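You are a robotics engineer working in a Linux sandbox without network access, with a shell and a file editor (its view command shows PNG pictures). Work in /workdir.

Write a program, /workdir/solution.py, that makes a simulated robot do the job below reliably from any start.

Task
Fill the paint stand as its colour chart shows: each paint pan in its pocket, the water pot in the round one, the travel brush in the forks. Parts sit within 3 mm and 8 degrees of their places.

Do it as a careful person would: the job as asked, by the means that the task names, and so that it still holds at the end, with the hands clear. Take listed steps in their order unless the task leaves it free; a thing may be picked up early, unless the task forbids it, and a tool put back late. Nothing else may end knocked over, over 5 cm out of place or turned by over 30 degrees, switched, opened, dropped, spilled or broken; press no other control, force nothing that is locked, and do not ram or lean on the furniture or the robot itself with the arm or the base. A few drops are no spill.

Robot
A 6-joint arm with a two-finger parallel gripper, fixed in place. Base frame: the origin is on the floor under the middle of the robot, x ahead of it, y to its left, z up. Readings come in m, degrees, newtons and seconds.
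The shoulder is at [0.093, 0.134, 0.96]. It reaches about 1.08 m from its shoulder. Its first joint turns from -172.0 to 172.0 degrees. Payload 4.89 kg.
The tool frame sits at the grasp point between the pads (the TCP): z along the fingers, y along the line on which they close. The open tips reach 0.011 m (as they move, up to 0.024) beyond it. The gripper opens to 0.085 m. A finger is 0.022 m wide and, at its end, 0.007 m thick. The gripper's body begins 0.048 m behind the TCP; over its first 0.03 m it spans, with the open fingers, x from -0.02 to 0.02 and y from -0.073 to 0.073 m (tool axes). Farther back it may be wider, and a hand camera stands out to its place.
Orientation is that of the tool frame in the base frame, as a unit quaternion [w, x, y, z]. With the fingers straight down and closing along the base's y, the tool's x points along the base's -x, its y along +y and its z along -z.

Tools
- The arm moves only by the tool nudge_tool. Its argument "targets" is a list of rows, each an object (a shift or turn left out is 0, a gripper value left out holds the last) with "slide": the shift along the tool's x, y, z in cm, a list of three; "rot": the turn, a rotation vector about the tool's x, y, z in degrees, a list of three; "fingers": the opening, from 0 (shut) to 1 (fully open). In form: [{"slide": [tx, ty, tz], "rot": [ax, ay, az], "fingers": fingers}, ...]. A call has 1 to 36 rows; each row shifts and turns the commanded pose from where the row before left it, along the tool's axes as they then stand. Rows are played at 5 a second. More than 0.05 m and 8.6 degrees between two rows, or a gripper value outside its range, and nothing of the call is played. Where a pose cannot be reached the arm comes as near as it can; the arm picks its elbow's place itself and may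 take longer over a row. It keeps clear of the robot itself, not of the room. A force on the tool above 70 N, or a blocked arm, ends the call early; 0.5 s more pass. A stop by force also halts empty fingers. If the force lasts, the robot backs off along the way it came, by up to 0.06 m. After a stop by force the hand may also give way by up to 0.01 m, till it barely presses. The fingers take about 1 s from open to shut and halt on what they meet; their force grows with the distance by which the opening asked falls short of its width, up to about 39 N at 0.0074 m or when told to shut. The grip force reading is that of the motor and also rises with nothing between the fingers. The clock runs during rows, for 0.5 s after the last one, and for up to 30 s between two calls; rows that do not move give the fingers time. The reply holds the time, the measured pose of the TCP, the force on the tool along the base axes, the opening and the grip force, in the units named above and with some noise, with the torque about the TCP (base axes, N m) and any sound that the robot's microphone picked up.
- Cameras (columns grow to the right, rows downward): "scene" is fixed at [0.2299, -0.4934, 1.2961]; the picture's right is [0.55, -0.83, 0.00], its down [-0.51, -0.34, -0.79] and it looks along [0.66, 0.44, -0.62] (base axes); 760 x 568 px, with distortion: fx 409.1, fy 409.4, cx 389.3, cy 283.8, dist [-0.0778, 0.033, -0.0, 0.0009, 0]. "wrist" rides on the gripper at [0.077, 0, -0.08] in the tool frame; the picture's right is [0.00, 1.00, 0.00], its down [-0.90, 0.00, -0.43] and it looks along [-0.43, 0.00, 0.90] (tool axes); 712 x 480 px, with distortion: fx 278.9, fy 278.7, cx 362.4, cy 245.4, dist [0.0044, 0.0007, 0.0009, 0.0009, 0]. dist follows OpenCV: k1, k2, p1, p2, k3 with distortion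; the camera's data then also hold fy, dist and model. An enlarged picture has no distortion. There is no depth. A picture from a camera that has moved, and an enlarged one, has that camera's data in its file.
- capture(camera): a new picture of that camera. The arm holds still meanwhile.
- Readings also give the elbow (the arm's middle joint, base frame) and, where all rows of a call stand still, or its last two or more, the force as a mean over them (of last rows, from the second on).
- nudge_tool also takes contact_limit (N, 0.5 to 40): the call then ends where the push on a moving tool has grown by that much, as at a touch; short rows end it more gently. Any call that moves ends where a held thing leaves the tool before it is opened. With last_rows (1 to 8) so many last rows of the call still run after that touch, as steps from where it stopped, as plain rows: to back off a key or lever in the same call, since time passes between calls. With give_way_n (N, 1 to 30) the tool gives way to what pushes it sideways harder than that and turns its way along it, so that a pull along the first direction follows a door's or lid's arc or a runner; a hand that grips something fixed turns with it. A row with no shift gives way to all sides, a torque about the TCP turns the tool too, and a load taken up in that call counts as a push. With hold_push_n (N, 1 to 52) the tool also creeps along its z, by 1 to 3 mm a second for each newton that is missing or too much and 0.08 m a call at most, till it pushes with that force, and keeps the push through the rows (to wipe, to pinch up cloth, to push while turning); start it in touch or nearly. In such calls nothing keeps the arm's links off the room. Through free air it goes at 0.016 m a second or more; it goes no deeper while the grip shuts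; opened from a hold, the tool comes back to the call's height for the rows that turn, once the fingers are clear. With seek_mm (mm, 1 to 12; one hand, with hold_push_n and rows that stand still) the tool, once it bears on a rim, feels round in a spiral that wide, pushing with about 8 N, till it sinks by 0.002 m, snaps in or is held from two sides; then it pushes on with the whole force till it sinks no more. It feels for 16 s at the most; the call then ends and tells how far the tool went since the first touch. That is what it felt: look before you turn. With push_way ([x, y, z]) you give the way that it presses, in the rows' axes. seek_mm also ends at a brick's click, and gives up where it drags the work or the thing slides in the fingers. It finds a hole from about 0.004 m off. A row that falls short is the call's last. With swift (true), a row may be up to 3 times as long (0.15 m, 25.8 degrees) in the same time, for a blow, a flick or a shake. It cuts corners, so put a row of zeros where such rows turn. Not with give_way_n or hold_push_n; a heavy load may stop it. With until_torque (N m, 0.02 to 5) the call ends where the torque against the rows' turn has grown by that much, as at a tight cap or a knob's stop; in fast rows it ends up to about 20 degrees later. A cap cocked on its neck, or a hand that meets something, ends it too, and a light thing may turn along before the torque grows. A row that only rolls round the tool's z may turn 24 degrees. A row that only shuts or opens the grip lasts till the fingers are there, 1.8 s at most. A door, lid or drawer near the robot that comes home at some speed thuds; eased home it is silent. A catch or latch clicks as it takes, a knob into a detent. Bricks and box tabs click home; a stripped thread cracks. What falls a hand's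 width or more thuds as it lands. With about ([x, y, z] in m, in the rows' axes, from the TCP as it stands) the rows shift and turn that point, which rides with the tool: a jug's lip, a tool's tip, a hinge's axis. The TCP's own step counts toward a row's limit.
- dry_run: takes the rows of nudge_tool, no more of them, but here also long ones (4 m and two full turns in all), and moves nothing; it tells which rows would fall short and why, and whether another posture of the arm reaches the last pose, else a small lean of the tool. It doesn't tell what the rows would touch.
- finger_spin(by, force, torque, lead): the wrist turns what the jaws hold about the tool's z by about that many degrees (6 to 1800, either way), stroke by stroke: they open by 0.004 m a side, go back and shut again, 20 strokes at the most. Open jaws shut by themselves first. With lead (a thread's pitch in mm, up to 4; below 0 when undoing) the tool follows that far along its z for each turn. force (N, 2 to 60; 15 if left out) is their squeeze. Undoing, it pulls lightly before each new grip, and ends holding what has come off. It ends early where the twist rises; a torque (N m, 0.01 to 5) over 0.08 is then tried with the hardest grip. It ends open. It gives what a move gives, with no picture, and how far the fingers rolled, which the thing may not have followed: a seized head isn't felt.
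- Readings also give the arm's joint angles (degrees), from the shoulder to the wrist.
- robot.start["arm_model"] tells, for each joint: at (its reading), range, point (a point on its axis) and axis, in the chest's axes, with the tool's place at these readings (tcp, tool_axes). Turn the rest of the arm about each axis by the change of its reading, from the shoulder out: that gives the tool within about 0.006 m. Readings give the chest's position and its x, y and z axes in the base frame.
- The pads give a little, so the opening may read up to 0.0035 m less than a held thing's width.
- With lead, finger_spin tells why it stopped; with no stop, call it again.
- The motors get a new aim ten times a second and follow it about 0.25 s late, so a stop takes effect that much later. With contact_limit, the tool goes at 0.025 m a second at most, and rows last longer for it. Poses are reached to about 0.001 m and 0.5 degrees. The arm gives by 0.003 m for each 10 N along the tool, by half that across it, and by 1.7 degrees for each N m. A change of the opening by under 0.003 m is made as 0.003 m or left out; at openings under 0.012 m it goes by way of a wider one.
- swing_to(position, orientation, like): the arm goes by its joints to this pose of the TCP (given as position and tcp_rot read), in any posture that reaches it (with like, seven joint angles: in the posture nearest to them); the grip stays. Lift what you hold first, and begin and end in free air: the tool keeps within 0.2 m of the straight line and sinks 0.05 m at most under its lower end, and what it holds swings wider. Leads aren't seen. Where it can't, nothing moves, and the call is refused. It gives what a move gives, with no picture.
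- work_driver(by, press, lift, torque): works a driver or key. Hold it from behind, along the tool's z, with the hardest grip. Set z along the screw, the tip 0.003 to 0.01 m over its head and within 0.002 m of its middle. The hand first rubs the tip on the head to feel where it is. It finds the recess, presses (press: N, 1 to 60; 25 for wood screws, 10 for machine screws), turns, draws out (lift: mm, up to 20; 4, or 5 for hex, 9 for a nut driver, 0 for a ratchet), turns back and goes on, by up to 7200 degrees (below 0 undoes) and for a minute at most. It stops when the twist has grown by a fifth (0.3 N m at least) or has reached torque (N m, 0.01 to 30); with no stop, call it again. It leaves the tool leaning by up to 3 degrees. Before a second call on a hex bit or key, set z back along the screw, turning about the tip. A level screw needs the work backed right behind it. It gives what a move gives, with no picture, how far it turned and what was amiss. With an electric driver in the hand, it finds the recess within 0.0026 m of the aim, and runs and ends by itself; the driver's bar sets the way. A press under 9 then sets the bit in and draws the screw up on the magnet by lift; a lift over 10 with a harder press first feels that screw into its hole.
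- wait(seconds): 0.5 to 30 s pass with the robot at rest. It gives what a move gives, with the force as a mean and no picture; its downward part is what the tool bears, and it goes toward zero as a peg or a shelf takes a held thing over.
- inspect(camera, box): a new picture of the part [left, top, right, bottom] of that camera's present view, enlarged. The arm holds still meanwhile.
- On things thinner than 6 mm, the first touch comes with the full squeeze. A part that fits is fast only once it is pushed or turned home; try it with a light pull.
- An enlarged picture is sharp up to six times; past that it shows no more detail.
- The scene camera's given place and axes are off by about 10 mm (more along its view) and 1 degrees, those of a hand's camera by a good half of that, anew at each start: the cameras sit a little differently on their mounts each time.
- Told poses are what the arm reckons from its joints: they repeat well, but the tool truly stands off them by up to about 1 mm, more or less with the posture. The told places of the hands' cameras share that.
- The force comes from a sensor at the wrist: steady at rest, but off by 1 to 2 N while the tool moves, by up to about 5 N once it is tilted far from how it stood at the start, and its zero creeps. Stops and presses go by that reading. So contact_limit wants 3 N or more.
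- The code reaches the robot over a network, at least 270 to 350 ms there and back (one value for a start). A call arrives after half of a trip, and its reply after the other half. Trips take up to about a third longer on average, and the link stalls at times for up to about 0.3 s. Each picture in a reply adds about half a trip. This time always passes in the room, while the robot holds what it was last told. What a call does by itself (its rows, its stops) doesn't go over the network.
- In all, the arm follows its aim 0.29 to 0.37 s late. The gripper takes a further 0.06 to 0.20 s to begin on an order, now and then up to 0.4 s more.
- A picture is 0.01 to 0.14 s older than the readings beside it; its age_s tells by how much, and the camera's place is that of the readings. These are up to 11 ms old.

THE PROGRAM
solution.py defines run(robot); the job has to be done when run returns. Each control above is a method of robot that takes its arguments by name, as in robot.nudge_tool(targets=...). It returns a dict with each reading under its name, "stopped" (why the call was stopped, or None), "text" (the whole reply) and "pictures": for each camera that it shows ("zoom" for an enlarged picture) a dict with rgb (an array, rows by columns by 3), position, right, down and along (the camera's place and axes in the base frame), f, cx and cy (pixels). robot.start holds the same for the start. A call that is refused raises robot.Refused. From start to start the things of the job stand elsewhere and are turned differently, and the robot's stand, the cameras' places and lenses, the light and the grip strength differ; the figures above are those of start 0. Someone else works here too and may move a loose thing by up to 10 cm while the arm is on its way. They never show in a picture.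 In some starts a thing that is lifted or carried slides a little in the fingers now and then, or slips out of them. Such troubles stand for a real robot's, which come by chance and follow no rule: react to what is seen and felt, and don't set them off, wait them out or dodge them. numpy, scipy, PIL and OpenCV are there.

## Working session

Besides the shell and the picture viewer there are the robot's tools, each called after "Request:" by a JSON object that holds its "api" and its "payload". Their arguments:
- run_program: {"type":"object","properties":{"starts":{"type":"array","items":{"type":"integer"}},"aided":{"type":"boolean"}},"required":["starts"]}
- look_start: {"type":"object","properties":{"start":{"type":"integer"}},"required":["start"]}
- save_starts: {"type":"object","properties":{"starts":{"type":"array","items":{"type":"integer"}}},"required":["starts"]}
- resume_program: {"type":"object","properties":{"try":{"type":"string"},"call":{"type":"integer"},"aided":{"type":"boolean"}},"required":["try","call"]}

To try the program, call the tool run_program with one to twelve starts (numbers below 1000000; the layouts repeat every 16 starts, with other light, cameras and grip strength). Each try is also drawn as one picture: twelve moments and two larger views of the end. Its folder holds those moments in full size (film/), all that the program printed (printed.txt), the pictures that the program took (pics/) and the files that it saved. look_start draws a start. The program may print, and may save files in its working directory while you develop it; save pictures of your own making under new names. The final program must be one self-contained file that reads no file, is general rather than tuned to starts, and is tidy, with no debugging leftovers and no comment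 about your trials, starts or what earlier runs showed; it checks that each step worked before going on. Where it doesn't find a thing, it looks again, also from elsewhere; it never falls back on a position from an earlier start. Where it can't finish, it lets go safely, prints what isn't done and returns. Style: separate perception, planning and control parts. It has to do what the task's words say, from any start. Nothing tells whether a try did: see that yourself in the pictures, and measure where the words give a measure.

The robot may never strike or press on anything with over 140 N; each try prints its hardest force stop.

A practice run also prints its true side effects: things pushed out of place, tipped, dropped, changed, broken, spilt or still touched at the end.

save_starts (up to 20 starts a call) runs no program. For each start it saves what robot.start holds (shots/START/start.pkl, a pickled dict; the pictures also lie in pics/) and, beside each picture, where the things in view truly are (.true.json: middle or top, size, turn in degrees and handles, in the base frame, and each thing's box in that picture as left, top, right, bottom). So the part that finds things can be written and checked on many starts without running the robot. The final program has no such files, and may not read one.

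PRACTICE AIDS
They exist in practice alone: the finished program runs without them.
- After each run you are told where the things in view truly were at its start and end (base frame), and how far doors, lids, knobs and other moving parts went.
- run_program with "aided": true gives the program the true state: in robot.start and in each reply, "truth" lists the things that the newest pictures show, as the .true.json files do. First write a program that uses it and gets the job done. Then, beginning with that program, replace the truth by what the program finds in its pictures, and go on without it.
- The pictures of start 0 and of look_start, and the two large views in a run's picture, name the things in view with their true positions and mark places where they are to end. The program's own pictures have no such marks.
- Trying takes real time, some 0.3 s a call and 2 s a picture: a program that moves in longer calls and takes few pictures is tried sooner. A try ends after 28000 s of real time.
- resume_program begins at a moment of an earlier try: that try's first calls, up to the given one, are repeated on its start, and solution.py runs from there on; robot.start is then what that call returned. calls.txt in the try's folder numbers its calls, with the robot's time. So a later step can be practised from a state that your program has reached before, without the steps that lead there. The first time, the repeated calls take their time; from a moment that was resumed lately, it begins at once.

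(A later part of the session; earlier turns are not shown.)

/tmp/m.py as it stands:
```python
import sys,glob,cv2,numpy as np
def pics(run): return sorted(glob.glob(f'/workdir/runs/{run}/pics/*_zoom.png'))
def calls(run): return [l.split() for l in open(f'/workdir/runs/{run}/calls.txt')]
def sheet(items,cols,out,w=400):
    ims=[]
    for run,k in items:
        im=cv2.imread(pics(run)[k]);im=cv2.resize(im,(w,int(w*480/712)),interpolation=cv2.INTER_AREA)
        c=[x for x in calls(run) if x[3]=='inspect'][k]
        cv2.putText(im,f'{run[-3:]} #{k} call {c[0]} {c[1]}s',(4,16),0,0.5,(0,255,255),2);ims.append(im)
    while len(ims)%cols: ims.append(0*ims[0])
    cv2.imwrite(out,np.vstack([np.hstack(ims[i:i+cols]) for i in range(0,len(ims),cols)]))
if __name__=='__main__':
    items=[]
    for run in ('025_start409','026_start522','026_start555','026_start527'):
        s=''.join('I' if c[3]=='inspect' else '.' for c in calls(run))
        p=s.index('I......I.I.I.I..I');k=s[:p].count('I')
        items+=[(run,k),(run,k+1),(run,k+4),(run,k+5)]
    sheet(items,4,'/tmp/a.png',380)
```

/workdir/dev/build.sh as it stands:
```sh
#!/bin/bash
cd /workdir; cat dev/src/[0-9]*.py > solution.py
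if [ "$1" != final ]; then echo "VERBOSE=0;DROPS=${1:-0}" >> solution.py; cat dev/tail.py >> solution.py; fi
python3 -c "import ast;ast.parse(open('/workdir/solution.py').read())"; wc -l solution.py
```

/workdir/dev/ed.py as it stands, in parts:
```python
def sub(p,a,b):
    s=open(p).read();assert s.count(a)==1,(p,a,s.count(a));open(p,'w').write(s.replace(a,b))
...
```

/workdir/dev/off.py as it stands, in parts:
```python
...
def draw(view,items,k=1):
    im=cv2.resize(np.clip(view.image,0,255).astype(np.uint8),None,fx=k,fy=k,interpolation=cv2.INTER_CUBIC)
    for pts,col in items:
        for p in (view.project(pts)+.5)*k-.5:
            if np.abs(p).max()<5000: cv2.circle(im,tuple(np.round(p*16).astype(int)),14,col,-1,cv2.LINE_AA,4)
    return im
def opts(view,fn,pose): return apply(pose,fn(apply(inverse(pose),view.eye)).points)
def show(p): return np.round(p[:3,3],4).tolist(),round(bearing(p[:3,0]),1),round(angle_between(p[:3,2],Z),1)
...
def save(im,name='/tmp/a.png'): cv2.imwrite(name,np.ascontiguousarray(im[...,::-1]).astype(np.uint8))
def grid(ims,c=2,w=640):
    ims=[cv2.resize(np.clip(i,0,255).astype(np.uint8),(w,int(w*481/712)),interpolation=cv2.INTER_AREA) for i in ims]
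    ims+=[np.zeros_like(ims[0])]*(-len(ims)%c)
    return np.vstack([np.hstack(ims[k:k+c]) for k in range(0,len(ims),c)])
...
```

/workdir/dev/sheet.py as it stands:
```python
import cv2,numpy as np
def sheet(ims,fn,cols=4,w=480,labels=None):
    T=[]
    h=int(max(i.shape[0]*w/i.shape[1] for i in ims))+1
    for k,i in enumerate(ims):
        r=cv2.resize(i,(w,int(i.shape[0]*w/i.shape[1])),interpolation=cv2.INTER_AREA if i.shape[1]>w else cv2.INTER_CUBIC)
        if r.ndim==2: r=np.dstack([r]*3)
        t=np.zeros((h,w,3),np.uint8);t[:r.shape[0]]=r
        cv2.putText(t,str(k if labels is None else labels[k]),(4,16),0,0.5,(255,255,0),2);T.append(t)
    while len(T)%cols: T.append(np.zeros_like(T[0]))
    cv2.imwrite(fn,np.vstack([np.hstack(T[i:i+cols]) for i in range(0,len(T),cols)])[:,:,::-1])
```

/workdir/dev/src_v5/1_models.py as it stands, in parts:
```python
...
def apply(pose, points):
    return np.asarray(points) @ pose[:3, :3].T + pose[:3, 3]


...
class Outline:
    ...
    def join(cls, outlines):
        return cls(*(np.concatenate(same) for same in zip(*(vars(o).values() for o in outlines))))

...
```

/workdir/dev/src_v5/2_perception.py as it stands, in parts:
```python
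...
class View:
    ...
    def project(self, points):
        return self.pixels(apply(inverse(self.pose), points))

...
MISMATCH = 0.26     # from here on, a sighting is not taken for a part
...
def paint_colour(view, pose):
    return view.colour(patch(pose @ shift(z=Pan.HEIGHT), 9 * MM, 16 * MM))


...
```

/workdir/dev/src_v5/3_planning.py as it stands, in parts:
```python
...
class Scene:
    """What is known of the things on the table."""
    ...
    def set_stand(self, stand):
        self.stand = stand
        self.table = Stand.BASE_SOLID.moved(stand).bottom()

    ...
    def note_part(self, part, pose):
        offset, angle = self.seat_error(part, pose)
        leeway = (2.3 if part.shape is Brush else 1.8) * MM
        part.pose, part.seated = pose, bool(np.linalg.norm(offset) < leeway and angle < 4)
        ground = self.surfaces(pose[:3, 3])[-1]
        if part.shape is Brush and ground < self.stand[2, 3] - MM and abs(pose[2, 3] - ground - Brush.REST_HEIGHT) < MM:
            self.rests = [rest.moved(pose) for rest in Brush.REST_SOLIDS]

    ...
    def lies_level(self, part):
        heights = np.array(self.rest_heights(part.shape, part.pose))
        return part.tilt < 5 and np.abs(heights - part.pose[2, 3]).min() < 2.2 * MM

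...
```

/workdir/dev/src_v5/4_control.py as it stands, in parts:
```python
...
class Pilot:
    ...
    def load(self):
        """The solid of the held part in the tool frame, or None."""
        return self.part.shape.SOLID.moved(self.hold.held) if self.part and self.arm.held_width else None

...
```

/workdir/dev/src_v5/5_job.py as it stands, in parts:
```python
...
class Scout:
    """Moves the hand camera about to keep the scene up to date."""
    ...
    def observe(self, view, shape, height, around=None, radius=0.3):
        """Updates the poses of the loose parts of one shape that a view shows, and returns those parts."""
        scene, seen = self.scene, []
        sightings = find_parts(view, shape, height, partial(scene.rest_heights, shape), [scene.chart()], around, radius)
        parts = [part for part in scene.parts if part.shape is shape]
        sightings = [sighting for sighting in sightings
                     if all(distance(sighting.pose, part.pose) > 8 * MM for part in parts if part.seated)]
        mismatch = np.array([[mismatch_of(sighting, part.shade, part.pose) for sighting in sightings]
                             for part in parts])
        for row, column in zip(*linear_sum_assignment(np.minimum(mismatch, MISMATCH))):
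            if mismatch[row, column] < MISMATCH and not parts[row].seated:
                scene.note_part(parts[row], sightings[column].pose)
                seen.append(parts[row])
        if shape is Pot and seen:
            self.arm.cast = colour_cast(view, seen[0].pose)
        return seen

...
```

```bash
cd /workdir; dev/build.sh 0; cat dev/tail.py; cat dev/off.py; cat dev/run.sh
```

```text
2315 solution.py


# ---- development logging ----
import pickle as _pk, time as _tm, traceback as _tb
_LOG=[];_T={}
def _r(v,k=1): return np.round(np.asarray(v,float),k).tolist()
def _sh(p): return f"{_r(p[:3,3]*1e3)} yaw {bearing(p[:3,0]):.1f} tilt {angle_between(p[:3,2],Z):.1f}"
class _Spy:
    def __init__(s,r): s.r=r;s.start=r.start;s.Refused=r.Refused;s.n=0
    def drop(s,kw):
        j=_JOB[0];rows=kw['targets'];part=j.pilot.part
        if not j.pilot.load() or len(kw)>1 or len(rows)<12 or 'place' not in [f.name for f in _tb.extract_stack()]: return None
        done=_T.setdefault('dropped',[]);rng=_T.setdefault('rng',np.random.default_rng(int(j.scene.stand[0,3]*1e7)))
        if part in done or (part.shape is Pan and (sum(p.shape is Pan for p in done)>=DROPS or rng.random()>.5)): return None
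        done.append(part);k=int(rng.integers(1,len(rows)-4));w=j.pilot.hold.width
        rows=[dict(r) for r in rows[:k+4]];rows[k]['fingers']=(w+.012)/.085
        s.r.nudge_tool(targets=rows);s.n+=1
        o=dict(s.r.nudge_tool(targets=[{'fingers':max(w-.007,0)/.085},{}]));o['stopped']='test drop';_p('! TEST DROP',part.name,'at',o['position']);return o
    def __getattr__(s,k):
        def f(**kw):
            o=(s.drop(kw) if k=='nudge_tool' and DROPS else None) or getattr(s.r,k)(**kw);s.n+=1
            if 'time' in o:_T['t']=o['time']
            _T['n']=s.n
            if o.get('truth') and k=='inspect': _T['truth']=o['truth']
            ls=[l for l in o['text'].split('\n') if k!='inspect' and not l.startswith(('joints allow','the tool went','time','position','tcp_rot','torque','joint','elbow','chest','finger_f','mean f','force','gripper_w')) and 'as much as was asked' not in l]
            if ls: print(f'   [{s.n}]',k,ls,'width',o.get('gripper_width'))
            return o
        return f
def _wrap(owner,name,after):
    old=getattr(owner,name) if not isinstance(owner,dict) else owner[name]
    def new(*a,**k):
        r=old(*a,**k);after(r,*a,**k);return r
    if isinstance(owner,dict): owner[name]=new
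    else: setattr(owner,name,new)
_N=[0]
def _look(v,arm,*a,**k):
    v.index=len(_LOG)
    _LOG.append(dict(call=_T.get('n'),t=_T.get('t'),focal=v.focal,centre=v.centre,told=v.told,tool=v.tool,opening=v.opening,err=arm.mount_error,truth=_T.get('truth'),notes=[],
        scene=_snap()))
_JOB=[]
def _snap():
    sc=_JOB[0].scene
    if sc.stand is None: return None
    pl=_JOB[0].pilot
    return dict(stand=sc.stand,table=sc.table,boards=list(sc.boards),load=pl.load() and (pl.part.shape.__name__,pl.hold.held),parts=[dict(name=p.name,shape=p.shape.__name__,shade=p.shade,pose=p.pose,seated=p.seated) for p in sc.parts])
_wrap(Arm,'look',_look)
def _p(*a): print(f'[{_T.get("n")}]',*a)
def _hand(r,view,shape,exp,*a,**k):
    _LOG[view.index]['notes'].append(('hand',shape.__name__,exp,r))
    if r is not None:
        ax=frame(exp[:3,3],view.tool[:3,:3]);d=inverse(ax)@r@inverse(exp)@ax
        _p(f'  v{view.index} in hand',_r(d[:3,3]*1e3,2),_r(rotation_between(np.eye(4),d)))
    else: _p(f'! v{view.index} NOT SEEN in hand')
_wrap(globals(),'see_in_hand',_hand)
def _cal(r,views,stands): 
    e=inverse(views[0].told)@views[0].pose
    _p('! calibration FAILED' if r is None else 'calibrated '+_sh(r),len(views),'mount',_r(e[:3,3]*1e3),_r(rotation_between(np.eye(4),e),2))
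_wrap(globals(),'calibrate',_cal)
_wrap(globals(),'fit_outline',lambda r,*a,**k:_T.update(fit0=_T.get('fit'),fit=r))
_ts=Scout.track_stand
def _ts2(s,view):
    a=s.scene.stand;r=_ts(s,view);d=inverse(a)@s.scene.stand;f=max(_T['fit'],_T['fit0'],key=lambda f:f.support)
    who=_tb.extract_stack()[-2].name
    if r or who!='sweep': _p(' ' if r else '!',f'v{view.index} track {who} {r} sup {f.support:.2f} seen {f.seen:.2f}',_r(d[:3,3]*1e3,2),_r(rotation_between(np.eye(4),d),2))
    return r
Scout.track_stand=_ts2
_wrap(globals(),'find_stand',lambda r,v,*a:_JOB[0].scene.parts[0].shade is not None and _p(f'! v{v.index} find_stand',r is not None and _sh(r)))
def _pl(r,job,part):
    s=r[0];_p(f't={_T["t"]} {part.name}',_sh(part.pose),f'direct {r[1]} hold {s.hold.width*1e3:.0f}/{s.hold.cost:.1f} roll {s.roll} open {s.opening*1e3:.0f} cost {s.cost:.1f}')
_wrap(Job,'plan_pick',_pl)
_wrap(Pilot,'lower',lambda r,p,tool:_p('  left',round(r*1e3,2),'- 0',p.arm.reading['force'],bool(p.arm.reading['stopped'])))
def _sits(r,s,part,view):
    if part.pose is None: return
    o,a=s.scene.seat_error(part,part.pose)
    if not r or _tb.extract_stack()[-3].name=='place': _p(' ' if r else '!',f'v{view.index} sits',part.name,_r(o*1e3),round(a,1),r,f'sup {_T["fit"].support:.2f} seen {_T["fit"].seen:.2f}')
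_wrap(Scout,'sits',_sits)
def _true(name):
    return [(t['name'][:6],t['centre'],t['yaw'],t.get('tilt')) for t in _T.get('truth') or [] if np.linalg.norm(np.array(t['centre'])-name)<.02 and 'board' not in t['name']]
def _ex(r,s,part,near,eye):
    _LOG[-1]['notes'].append(('examine',s.scene.parts.index(part),[near],eye,part.pose))
    c=apply(near,part.shape.SOLID.pose[:3,3])
    _p('!',f'v{len(_LOG)-1} examined',part.name,_r(c*1e3,0),'->',part.pose is not None and (_r(part.solid.pose[:3,3]*1e3),round(bearing(part.pose[:3,0])),round(part.tilt)),_true(c))
_wrap(Scout,'examine',_ex)
_fi=Arm.feel_in
def _fi2(arm):
    a=arm.pose;r=_fi(arm);_p('  left',round((r-a)[2,3]*1e3,2),'felt 9 tool',_r((inverse(a)@r)[:3,3]*1e3,2),arm.reading['force']);return r
Arm.feel_in=_fi2
_wrap(Job,'slide_stand',lambda r,j,way:_p('! slid from',_sh(way[0]),'goal',_sh(way[-1]),'got',_sh(j.scene.stand)))
_wrap(Job,'set_down',lambda r,j,*a:_p('! set down',_sh(j.arm.pose@j.pilot.hold.held),'lean',round(angle_between(j.arm.pose[:3,2],-Z))))
_wrap(Job,'__init__',lambda r,j,*a:_JOB.append(j))
_run=run
def run(robot):
    import sys,io
    _T['verbose']=VERBOSE
    t0=_tm.time();out=sys.stdout;sys.stdout=open('log.txt','w',buffering=1)
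    try: _run(_Spy(robot))
    except Exception: _tb.print_exc(file=sys.stdout);print('CRASH',file=out)
    finally:
        _pk.dump(_LOG,open('log.pkl','wb'));sys.stdout=out
        j=_JOB[0];print('seated',sum(p.seated for p in j.scene.parts),'real s',int(_tm.time()-t0),'pics',len(_LOG))
"""offline helpers"""
import sys,glob,pickle,json,time,numpy as np,cv2
sys.path.insert(0,'/workdir/dev')
from sheet import sheet
src=''.join(open(f).read() for f in sorted(glob.glob('/workdir/dev/src/[0-9]*.py')))
import types
S=types.ModuleType('S');sys.modules['S']=S;exec(compile(src,'sol','exec'),S.__dict__)
globals().update({k:v for k,v in S.__dict__.items() if not k.startswith('__')})
NOM=frame((0.077,0,-0.08),np.array([[0,1,0],[-0.9028,0,-0.4301],[-0.4301,0,0.9028]]).T)
def mkview(pic,opening=0.085,err=np.eye(4)): return View(pic,camera_pose(pic)@inverse(NOM),opening,err,np.ones(3))
def draw(view,items,k=1):
    im=cv2.resize(np.clip(view.image,0,255).astype(np.uint8),None,fx=k,fy=k,interpolation=cv2.INTER_CUBIC)
    for pts,col in items:
        for p in (view.project(pts)+.5)*k-.5:
            if np.abs(p).max()<5000: cv2.circle(im,tuple(np.round(p*16).astype(int)),14,col,-1,cv2.LINE_AA,4)
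    return im
def opts(view,fn,pose): return apply(pose,fn(apply(inverse(pose),view.eye)).points)
def show(p): return np.round(p[:3,3],4).tolist(),round(bearing(p[:3,0]),1),round(angle_between(p[:3,2],Z),1)
import os
def load(run):
    d=glob.glob(f'/workdir/runs/{run}*')[0]
    L=pickle.load(open(d+'/log.pkl','rb'));P=sorted(glob.glob(d+'/pics/*_zoom.png'),key=lambda f:int(os.path.basename(f).split('_')[0]))
    cast=[np.ones(3)]
    def view(i):
        e=L[i];t=e['told']
        pic=dict(rgb=cv2.imread(P[i])[...,::-1],f=e['focal'],cx=e['centre'][0],cy=e['centre'][1],position=t[:3,3],right=t[:3,0],down=t[:3,1],along=t[:3,2])
        return View(pic,e['tool'],e['opening'],e['err'],cast[0])
    i0=next(i for i,e in enumerate(L) if e['scene'] and e['scene']['parts'][0]['shade'] is not None)
    vs=[view(i) for i in range(i0-6,i0)]
    for v in vs: v.pose=v.told@L[i0]['err']
    chart=read_chart(vs,L[i0]['scene']['stand'])
    def scene(i):
        s=L[i]['scene'];sc=Scene();sc.set_stand(s['stand']);sc.table=s['table'];sc.boards=s['boards']
        for p,q,c in zip(sc.parts,s['parts'],chart+[None]*2): p.pose=q['pose'];p.shade=c;p.seated=q['seated']
        return sc
    for i in range(i0,i0+5):
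        p=scene(i+1).parts[10].pose
        if p is not None: cast[0]=colour_cast(view(i),p);break
    return L,view,scene
def save(im,name='/tmp/a.png'): cv2.imwrite(name,np.ascontiguousarray(im[...,::-1]).astype(np.uint8))
def grid(ims,c=2,w=640):
    ims=[cv2.resize(np.clip(i,0,255).astype(np.uint8),(w,int(w*481/712)),interpolation=cv2.INTER_AREA) for i in ims]
    ims+=[np.zeros_like(ims[0])]*(-len(ims)%c)
    return np.vstack([np.hstack(ims[k:k+c]) for k in range(0,len(ims),c)])
def edges_drawn(v,fn,pose,screens=(),reach=.6e-3,margin=1.5e-3,k=1):
    local=inverse(v.pose)@pose;o=fn(inverse(local)[:3,3]);o=o.where(~v.hidden(apply(pose,o.points),screens,margin))
    m=o.moved(local);e,n,s=find_edges(v,m,reach);px=v.pixels(m.points);miss=np.abs(np.sum((px-e)*n,1))*m.points[:,2]/v.focal
    ok=(s>0)&(miss<max(np.median(m.points[:,2])/v.focal,.33e-3));P=apply(pose,o.points)
    return draw(v,[(P[ok],(0,255,0)),(P[~ok],(255,0,0))],k)
SH={'Pan':Pan,'Pot':Pot,'Brush':Brush}
def screens_of(L,i,sc):
    ld=L[i]['scene'].get('load');return sc.part_solids([p for p in sc.parts if p.seated])+([SH[ld[0]].SOLID.moved(L[i]['tool']@ld[1])] if ld else [])
def paper_of(L,view,scene):
    st=next(e['scene']['stand'] for e in L if e['scene'] and e['scene']['parts'][0]['shade'] is not None)
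    err=next(e['err'] for e in L if not np.allclose(e['err'],np.eye(4)));cs=[]
    for i in range(1,7):
        v=view(i);v.pose=v.told@err
        for sw in Stand.SWATCHES:
            pose=st@Stand.CHART@sw;paper=np.vstack([patch(pose @ shift(x=side * 15.5 * MM), 2 * MM, 24 * MM) for side in (-1, 1)])
            if unit(apply(inverse(pose), v.eye))[2] > 0.15 and not v.hidden(paper,margin=4*MM).any(): cs.append(v.colour(paper))
    cs=np.array(cs);return np.median(cs/cs.mean(1,keepdims=True),axis=0),cs
#!/bin/bash
# run a snippet from stdin with the offline helpers
cd /workdir/dev; (echo 'from off import *'; cat) > t_.py; python3 t_.py "$@"
```

Request:
{"api": "run_program", "payload": {"starts": [409,522,555,513]}}

```text
start 409: the program ran to its end; ended at 533 s after 219 calls; force stops 0; side effects: none; picture: runs/028_start409/film.png
truly, at the start (base frame, m): paint stand middle [0.771, -0.055, 0.813], turned -176.0 degrees; yellow paint pan middle [0.82, 0.247, 0.772], turned -82.0 degrees; orange paint pan middle [0.758, -0.344, 0.772], turned -9.0 degrees; red paint pan middle [0.722, 0.141, 0.772], turned 5.0 degrees; pink paint pan middle [0.702, -0.24, 0.772], turned -99.0 degrees; purple paint pan middle [0.82, 0.195, 0.772], turned -105.0 degrees; blue paint pan middle [0.772, 0.196, 0.772], turned 1.0 degrees; teal paint pan middle [0.762, -0.236, 0.772], turned -74.0 degrees; green paint pan middle [0.818, 0.141, 0.772], turned -65.0 degrees; brown paint pan middle [0.759, -0.292, 0.772], turned -94.0 degrees; black paint pan middle [0.734, 0.23, 0.772], turned 153.0 degrees; water pot middle [0.702, -0.336, 0.782], turned -89.0 degrees; travel brush middle [0.818, -0.29, 0.782], turned -89.0 degrees; brush board middle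 [0.759, -0.29, 0.768], turned -89.0 degrees
truly, at the end (base frame, m): paint stand middle [0.773, -0.054, 0.813], turned -176.0 degrees; yellow paint pan middle [0.863, -0.067, 0.77], turned -176.0 degrees; orange paint pan middle [0.858, -0.016, 0.77], turned 4.0 degrees; red paint pan middle [0.832, -0.069, 0.77], turned 4.0 degrees; pink paint pan middle [0.828, -0.018, 0.77], turned 4.0 degrees; purple paint pan middle [0.801, -0.072, 0.77], turned -176.0 degrees; blue paint pan middle [0.797, -0.02, 0.77], turned 5.0 degrees; teal paint pan middle [0.769, -0.074, 0.77], turned 4.0 degrees; green paint pan middle [0.766, -0.022, 0.77], turned 4.0 degrees; brown paint pan middle [0.738, -0.076, 0.77], turned 4.0 degrees; black paint pan middle [0.735, -0.025, 0.77], turned -176.0 degrees; water pot middle [0.69, -0.07, 0.78], turned -69.0 degrees; travel brush middle [0.758, 0.014, 0.785], turned -176.0 degrees; pan board middle [0.77, 0.195, 0.758], turned -90.0 degrees; front bumper middle [0.993, -0.023, 0.751], turned -12.0 degrees; wood chip middle [0.978, -0.077, 0.751], turned -102.0 degrees
seated 12 real s 588 pics 71

start 522: the program ran to its end; ended at 676 s after 253 calls; force stops 0; side effects: none; picture: runs/028_start522/film.png
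truly, at the start (base frame, m): paint stand middle [0.959, -0.048, 0.813], turned -178.0 degrees; yellow paint pan middle [0.927, 0.246, 0.772], turned -88.0 degrees; orange paint pan middle [0.895, -0.354, 0.772], turned -8.0 degrees; red paint pan middle [0.872, 0.141, 0.772], turned 5.0 degrees; pink paint pan middle [0.838, -0.25, 0.772], turned -98.0 degrees; purple paint pan middle [0.944, 0.2, 0.772], turned -65.0 degrees; blue paint pan middle [0.874, 0.245, 0.772], turned -20.0 degrees; teal paint pan middle [0.898, -0.246, 0.772], turned -73.0 degrees; green paint pan middle [0.968, 0.141, 0.772], turned -65.0 degrees; brown paint pan middle [0.896, -0.302, 0.772], turned -93.0 degrees; black paint pan middle [0.914, 0.163, 0.772], turned -89.0 degrees; water pot middle [0.839, -0.346, 0.782], turned -88.0 degrees; travel brush middle [0.954, -0.299, 0.782], turned -88.0 degrees
truly, at the end (base frame, m): paint stand middle [0.959, -0.047, 0.813], turned -178.0 degrees; yellow paint pan middle [1.048, -0.063, 0.77], turned -178.0 degrees; orange paint pan middle [1.046, -0.011, 0.77], turned 2.0 degrees; red paint pan middle [1.017, -0.064, 0.77], turned 2.0 degrees; pink paint pan middle [1.015, -0.012, 0.77], turned 2.0 degrees; purple paint pan middle [0.986, -0.065, 0.77], turned -178.0 degrees; blue paint pan middle [0.984, -0.013, 0.77], turned 2.0 degrees; teal paint pan middle [0.955, -0.066, 0.77], turned 2.0 degrees; green paint pan middle [0.953, -0.014, 0.77], turned 2.0 degrees; brown paint pan middle [0.924, -0.068, 0.77], turned 2.0 degrees; black paint pan middle [0.922, -0.015, 0.77], turned -178.0 degrees; water pot middle [0.875, -0.059, 0.78], turned -71.0 degrees; travel brush middle [0.949, 0.022, 0.785], turned -178.0 degrees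; brush board middle [0.896, -0.3, 0.768], turned -88.0 degrees; wood chip middle [1.128, -0.077, 0.751], turned -102.0 degrees; front bumper middle [1.143, -0.023, 0.751], turned -12.0 degrees
seated 12 real s 740 pics 81

start 555: the program ran to its end; ended at 575 s after 226 calls; force stops 0; side effects: none; picture: runs/028_start555/film.png
truly, at the start (base frame, m): paint stand middle [0.906, 0.063, 0.813], turned 11.0 degrees; yellow paint pan middle [0.92, 0.347, 0.772], turned -82.0 degrees; orange paint pan middle [0.856, -0.244, 0.772], turned -4.0 degrees; red paint pan middle [0.877, 0.3, 0.772], turned 6.0 degrees; pink paint pan middle [0.792, -0.144, 0.772], turned -94.0 degrees; purple paint pan middle [0.92, 0.295, 0.772], turned -105.0 degrees; blue paint pan middle [0.838, 0.345, 0.772], turned 56.0 degrees; teal paint pan middle [0.851, -0.136, 0.772], turned -69.0 degrees; green paint pan middle [0.894, 0.243, 0.772], turned -103.0 degrees; brown paint pan middle [0.836, -0.192, 0.772], turned 1.0 degrees; black paint pan middle [0.826, 0.293, 0.772], turned -90.0 degrees; water pot middle [0.8, -0.24, 0.782], turned -84.0 degrees; travel brush middle [0.911, -0.185, 0.782], turned -84.0 degrees
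truly, at the end (base frame, m): paint stand middle [0.9, 0.063, 0.813], turned 11.0 degrees; yellow paint pan middle [0.811, 0.065, 0.77], turned 11.0 degrees; orange paint pan middle [0.82, 0.015, 0.77], turned 11.0 degrees; red paint pan middle [0.841, 0.072, 0.77], turned -169.0 degrees; pink paint pan middle [0.851, 0.021, 0.77], turned 11.0 degrees; purple paint pan middle [0.871, 0.077, 0.77], turned 11.0 degrees; blue paint pan middle [0.881, 0.027, 0.77], turned 11.0 degrees; teal paint pan middle [0.902, 0.083, 0.77], turned 11.0 degrees; green paint pan middle [0.912, 0.032, 0.77], turned -169.0 degrees; brown paint pan middle [0.932, 0.089, 0.77], turned 11.0 degrees; black paint pan middle [0.942, 0.038, 0.77], turned -169.0 degrees; water pot middle [0.981, 0.088, 0.78], turned -72.0 degrees; travel brush middle [0.923, -0.004, 0.785], turned 11.0 degrees; wood chip middle [1.078, 0.023, 0.751], turned -102.0 degrees; brush board middle [0.853, -0.19, 0.768], turned -84.0 degrees; front bumper middle [1.093, 0.077, 0.751], turned -12.0 degrees
seated 12 real s 632 pics 76

start 513: the program ran to its end; ended at 730 s after 296 calls; force stops 0; side effects: none; picture: runs/028_start513/film.png
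truly, at the start (base frame, m): paint stand middle [0.771, -0.113, 0.813], turned -90.0 degrees; yellow paint pan middle [0.82, 0.197, 0.772], turned -82.0 degrees; orange paint pan middle [0.768, -0.399, 0.772], turned -10.0 degrees; red paint pan middle [0.727, 0.138, 0.772], turned 174.0 degrees; pink paint pan middle [0.714, -0.293, 0.772], turned -100.0 degrees; purple paint pan middle [0.82, 0.145, 0.772], turned -105.0 degrees; blue paint pan middle [0.765, 0.183, 0.772], turned 105.0 degrees; teal paint pan middle [0.774, -0.291, 0.772], turned -75.0 degrees; green paint pan middle [0.818, 0.091, 0.772], turned -65.0 degrees; brown paint pan middle [0.77, -0.347, 0.772], turned -95.0 degrees; black paint pan middle [0.774, 0.105, 0.772], turned -7.0 degrees; water pot middle [0.712, -0.389, 0.782], turned -90.0 degrees; travel brush middle [0.828, -0.346, 0.782], turned -90.0 degrees
truly, at the end (base frame, m): paint stand middle [0.771, -0.113, 0.813], turned -90.0 degrees; yellow paint pan middle [0.791, -0.024, 0.77], turned 90.0 degrees; orange paint pan middle [0.74, -0.025, 0.77], turned 89.0 degrees; red paint pan middle [0.791, -0.056, 0.77], turned -90.0 degrees; pink paint pan middle [0.74, -0.056, 0.77], turned -90.0 degrees; purple paint pan middle [0.791, -0.086, 0.77], turned -90.0 degrees; blue paint pan middle [0.74, -0.086, 0.77], turned 90.0 degrees; teal paint pan middle [0.791, -0.117, 0.77], turned -90.0 degrees; green paint pan middle [0.739, -0.117, 0.77], turned -90.0 degrees; brown paint pan middle [0.79, -0.149, 0.77], turned -90.0 degrees; black paint pan middle [0.739, -0.148, 0.77], turned -91.0 degrees; water pot middle [0.78, -0.196, 0.78], turned -82.0 degrees; travel brush middle [0.702, -0.121, 0.785], turned -90.0 degrees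; wood chip middle [0.978, -0.127, 0.751], turned -102.0 degrees; rear bumper middle [1.017, -0.04, 0.751], turned -49.0 degrees; pan board middle [0.77, 0.145, 0.758], turned -90.0 degrees
seated 12 real s 719 pics 96
```

```bash
cd /workdir; grep -H '!\|Setback' runs/028_*/log.txt | cut -c1-200; python3 - <<'E'
import glob,pickle,numpy as np
n=0
for d in sorted(glob.glob('/workdir/runs/02[0-8]_*/log.pkl')):
    L=pickle.load(open(d,'rb'))
    for i in range(1,len(L)):
        a,b=L[i-1]['scene'],L[i]['scene']
        if not a or not b: continue
        for k,(p,q) in enumerate(zip(a['parts'],b['parts'])):
            if q['pose'] is None or q['seated'] or q['shape']=='Brush': continue
            if p['pose'] is not None and np.allclose(p['pose'],q['pose']): continue
            n+=1
            dz=(q['pose'][2,3]-b['table']-.016)*1e3
            if abs(dz)>1.5 and q['pose'][2,2]>.999:
                eye=(L[i-1]['told']@L[i-1]['err'])[:3,3]
                print(d.split('/')[3],'view',i-1,'part',k,'dz %.1f'%dz,'range %.0f'%(np.linalg.norm(eye-q['pose'][:3,3])*1e3),'before',None if p['pose'] is None else round((p['pose'][2,3]-b['table']-.016)*1e3,1), 'f',round(L[i-1]['focal']))
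print(n)
E
```

```text
runs/028_start513/log.txt:Setback with pan 1 of the back row: it slipped out of the fingers.
runs/028_start513/log.txt:[37] ! v14 examined pan 1 of the back row [740.0, -25.0, 767.0] -> ([735.9, -27.4, 776.7], -84, 92) []
runs/028_start513/log.txt:[48] ! set down [694.4, 85.9, 795.6] yaw 13.9 tilt 35.8 lean 56
runs/028_start513/log.txt:[57] ! v19 examined pan 1 of the back row [713.0, 91.0, 772.0] -> ([712.4, 89.8, 771.6], 15, 0) []
runs/028_start513/log.txt:Setback with pan 2 of the back row: it slipped out of the fingers.
runs/028_start513/log.txt:[92] ! v30 examined pan 2 of the back row [733.0, 69.0, 767.0] -> ([730.7, 65.6, 771.7], -123, 180) []
runs/028_start513/log.txt:Setback with pan 2 of the back row: it slipped out of the fingers.
runs/028_start513/log.txt:[112] ! v36 examined pan 2 of the back row [635.0, 1.0, 756.0] -> ([635.9, -0.4, 755.6], 5, 0) []
runs/028_start513/log.txt:[294] ! v94 sits pan 1 of the back row [-0.4, -0.8, 0.0] 0.4 False sup 0.75 seen 1.00
runs/028_start513/log.txt:[294] ! v94 sits pan 2 of the front row [0.4, -0.0, -0.0] 0.2 False sup 0.63 seen 1.00
runs/028_start522/log.txt:[35] ! slid from [958.9, -32.6, 768.5] yaw -178.2 tilt 0.1 goal [878.9, -12.6, 768.5] yaw -178.2 tilt 0.1 got [881.0, -11.8, 768.7] yaw -178.6 tilt 0.0
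runs/028_start522/log.txt:[228] ! slid from [880.8, -11.5, 769.1] yaw -178.7 tilt 0.1 goal [960.6, -32.2, 769.1] yaw -178.7 tilt 0.1 got [958.7, -31.7, 769.0] yaw -178.3 tilt 0.1
runs/028_start522/log.txt:[251] ! v79 sits pan 1 of the back row [-0.3, -0.2, 0.0] 0.3 False sup 0.62 seen 1.00
runs/028_start522/log.txt:[251] ! v79 sits pan 2 of the front row [0.1, 0.5, 0.0] 0.2 False sup 0.73 seen 1.00
020_start122 view 17 part 3 dz 2.9 range 288 before None f 478
020_start122 view 51 part 4 dz -16.0 range 272 before None f 464
020_start122 view 54 part 4 dz -16.0 range 256 before -16.0 f 1074
020_start122 view 55 part 4 dz 1.7 range 138 before -16.0 f 548
020_start127 view 19 part 8 dz 7.3 range 180 before 0.0 f 674
020_start133 view 19 part 8 dz 7.4 range 166 before 0.0 f 703
022_start42 view 29 part 8 dz 6.7 range 162 before 0.0 f 532
028_start513 view 33 part 1 dz -16.0 range 282 before None f 444
028_start513 view 36 part 1 dz -16.0 range 256 before -16.0 f 1528
543
```

```bash
cd /workdir; dev/run.sh <<'E'
ims=[]
for run,i in (('020_start127',19),('020_start133',19),('022_start42',29)):
    L,view,scene=load(run);v=view(i);sc=scene(i);sc2=scene(i+1)
    p,q=sc.parts[8].pose,sc2.parts[8].pose
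    print(run,show(p),show(q),'eye',v.eye.round(3),'ray z',(q[2,3]+.013-v.eye[2]), 'later',[round((scene(k).parts[8].pose[2,3]-sc.table-.016)*1e3,1) for k in range(i,len(L),5) if scene(k).parts[8].pose is not None])
    fn=partial(Pan.paint_outline,paint_colour(v,q))
    im=draw(v,[(opts(v,fn,q),(255,0,0)),(opts(v,fn,p),(255,255,0))],4)
    c=(v.project(apply(q,.013*Z))*4).astype(int)
    im=np.pad(im,((400,400),(400,400),(0,0)))[c[1]+400-240:c[1]+400+240,c[0]+400-356:c[0]+400+356]
    ims+=[v.image,im]
save(grid(ims,2,600))
E
```

```text
020_start127 ([0.9183, 0.1404, 0.7657], np.float64(115.2), np.float64(0.0)) ([0.9149, 0.1447, 0.7729], np.float64(115.1), np.float64(0.0)) eye [0.837 0.221 0.916] ray z -0.12960597811281416 later [np.float64(0.0), np.float64(7.3), np.float64(7.3), np.float64(7.3), np.float64(7.3), np.float64(7.3), np.float64(0.0), np.float64(-1.7), np.float64(-1.4), np.float64(-1.2)]
020_start133 ([0.8187, 0.2406, 0.766], np.float64(114.7), np.float64(0.0)) ([0.8145, 0.2455, 0.7734], np.float64(114.8), np.float64(0.0)) eye [0.761 0.334 0.902] ray z -0.11596315023491788 later [np.float64(0.0), np.float64(0.0), np.float64(0.0), np.float64(0.0), np.float64(0.0), np.float64(0.0), np.float64(0.0), np.float64(0.0), np.float64(0.0), np.float64(0.1), np.float64(0.5), np.float64(0.9), np.float64(0.6)]
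022_start42 ([0.9696, 0.1418, 0.765], np.float64(116.3), np.float64(0.0)) ([0.9656, 0.1441, 0.7717], np.float64(116.4), np.float64(0.0)) eye [0.876 0.173 0.903] ray z -0.11835251111685507 later [np.float64(0.0), np.float64(6.7), np.float64(6.7), np.float64(6.7), np.float64(6.7), np.float64(6.7), np.float64(6.7), np.float64(2.3), np.float64(-0.9), np.float64(-0.5), np.float64(-0.5), np.float64(-0.2), np.float64(-0.6), np.float64(-0.5), np.float64(-0.5)]
```

View /tmp/a.png

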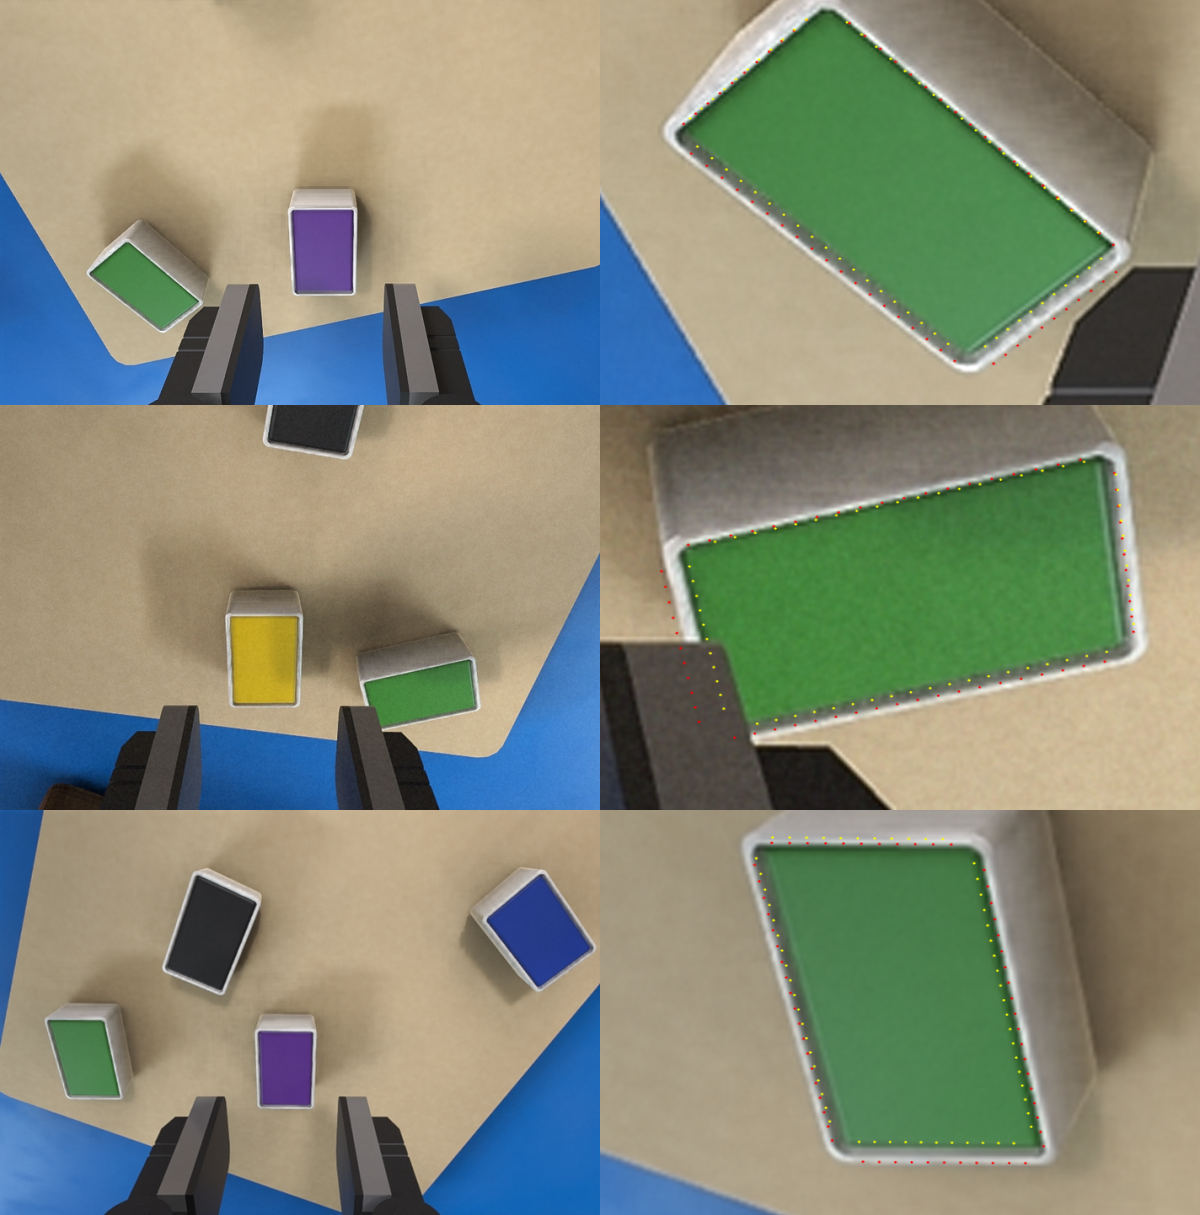

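```bash
cd /workdir; cat > /tmp/m2.py <<'E'
import sys;sys.path.insert(0,'/tmp')
from m import *
run='026_start513'
s=''.join('I' if c[3]=='inspect' else '.' for c in calls(run))
p=s.index('I....I.II.II......II.II');k=s[:p].count('I')
sheet([(run,j) for j in range(k,k+16)],4,'/tmp/a.png',400)
print([ (c[0],c[1]) for c in calls(run)[p:p+62]])
E
python3 /tmp/m2.py
```

```text
[('241', '599.0'), ('242', '602.3'), ('243', '604.7'), ('244', '607.6'), ('245', '612.3'), ('246', '612.6'), ('247', '617.6'), ('248', '617.9'), ('249', '619.5'), ('250', '621.9'), ('251', '622.2'), ('252', '622.7'), ('253', '624.7'), ('254', '626.9'), ('255', '644.4'), ('256', '646.0'), ('257', '647.5'), ('258', '649.1'), ('259', '649.5'), ('260', '649.9'), ('261', '652.2'), ('262', '652.5'), ('263', '653.0'), ('264', '655.0'), ('265', '657.1'), ('266', '674.7'), ('267', '676.2'), ('268', '677.8'), ('269', '679.4'), ('270', '679.7'), ('271', '680.3'), ('272', '682.3'), ('273', '684.5'), ('274', '702.1'), ('275', '703.7'), ('276', '705.2'), ('277', '708.2'), ('278', '711.0'), ('279', '713.0'), ('280', '715.6'), ('281', '717.4'), ('282', '720.3'), ('283', '721.9'), ('284', '722.2'), ('285', '725.6'), ('286', '728.0'), ('287', '731.0'), ('288', '734.0'), ('289', '734.3'), ('290', '739.3'), ('291', '739.6'), ('292', '740.1'), ('293', '742.1'), ('294', '745.1'), ('295', '746.9'), ('296', '749.8'), ('297', '750.2'), ('298', '752.2'), ('299', '755.4'), ('300', '755.8'), ('301', '759.1'), ('302', '761.5')]
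```

View /tmp/a.png

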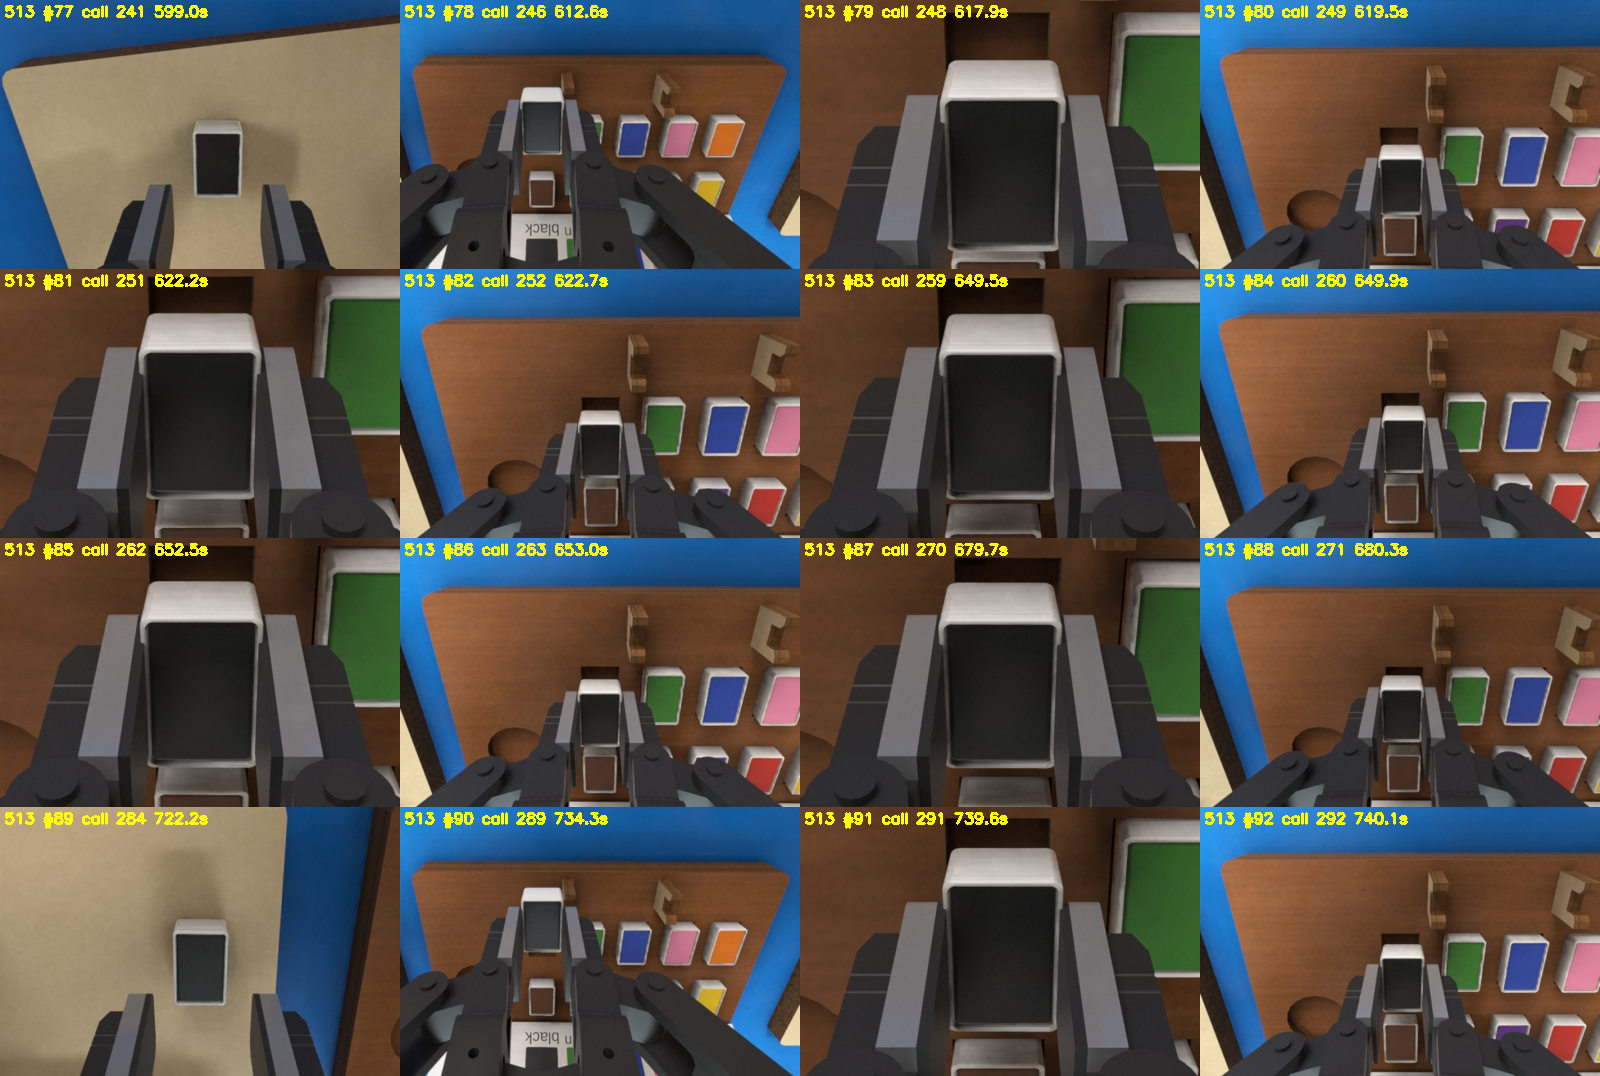

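```bash
cd /workdir/dev; cat > /tmp/e.py <<'E'
from ed import *
sub(J,'''        """Updates the poses of the loose parts of one shape that a view shows, and returns those parts."""
''','''        """Updates the poses of the loose parts of one shape that a view shows, and returns those parts.

        One view tells a height only roughly, so a sighting that rests on nothing does not replace a known pose."""
''')
sub(J,'''            if mismatch[row, column] < MISMATCH and not parts[row].seated:
                scene.note_part(parts[row], sightings[column].pose)
                seen.append(parts[row])
''','''            part, pose = parts[row], sightings[column].pose
            credible = part.pose is None or scene.lies_level(replace(part, pose=pose))
            if mismatch[row, column] < MISMATCH and credible and not part.seated:
                scene.note_part(part, pose)
                seen.append(part)
''')
E
PYTHONPATH=. python3 /tmp/e.py; diff src_v5/5_job.py src/5_job.py; cd ..; dev/run.sh <<'E'
import types,glob,os
# the three known misfits, then every logged pick look: the part to be picked must still be seen
def scout(sc):
    s=Scout.__new__(Scout);s.scene=sc;s.arm=types.SimpleNamespace(cast=None);return s
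for run,i in (('020_start127',19),('020_start133',19),('022_start42',29)):
    L,view,scene=load(run);sc=scene(i);v=view(i)
    seen=scout(sc).observe(v,Pan,sc.table+.016,sc.parts[8].pose[:3,3],.11)
    print(run,[p.number for p in seen],'green dz %.1f'%((sc.parts[8].pose[2,3]-sc.table-.016)*1e3))
# brush and pot: how far were the noted poses from a rest height?
for d in sorted(glob.glob('/workdir/runs/02[048]_*')):
    L=pickle.load(open(d+'/log.pkl','rb'));out=[]
    for i in range(1,len(L)):
        a,b=L[i-1]['scene'],L[i]['scene']
        if not a or not b: continue
        sc=Scene();sc.set_stand(b['stand']);sc.table=b['table'];sc.boards=b['boards']
        for k in (10,11):
            p,q=a['parts'][k],b['parts'][k]
            if q['pose'] is None or q['seated'] or (p['pose'] is not None and np.allclose(p['pose'],q['pose'])): continue
            sc.parts[k].pose=q['pose']
            if not sc.lies_level(sc.parts[k]): out.append((i-1,k,p['pose'] is None,round((q['pose'][2,3]-sc.table)*1e3,1),round(sc.parts[k].tilt)))
    if out: print(os.path.basename(d),out)
E
```

```text
97c97,99
<         """Updates the poses of the loose parts of one shape that a view shows, and returns those parts."""
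---
>         """Updates the poses of the loose parts of one shape that a view shows, and returns those parts.
> 
>         One view tells a height only roughly, so a sighting that rests on nothing does not replace a known pose."""
106,108c108,112
<             if mismatch[row, column] < MISMATCH and not parts[row].seated:
<                 scene.note_part(parts[row], sightings[column].pose)
<                 seen.append(parts[row])
---
>             part, pose = parts[row], sightings[column].pose
>             credible = part.pose is None or scene.lies_level(replace(part, pose=pose))
>             if mismatch[row, column] < MISMATCH and credible and not part.seated:
>                 scene.note_part(part, pose)
>                 seen.append(part)
020_start127 [2] green dz 0.0
020_start133 [0] green dz 0.0
022_start42 [2, 7, 9] green dz 0.0
```

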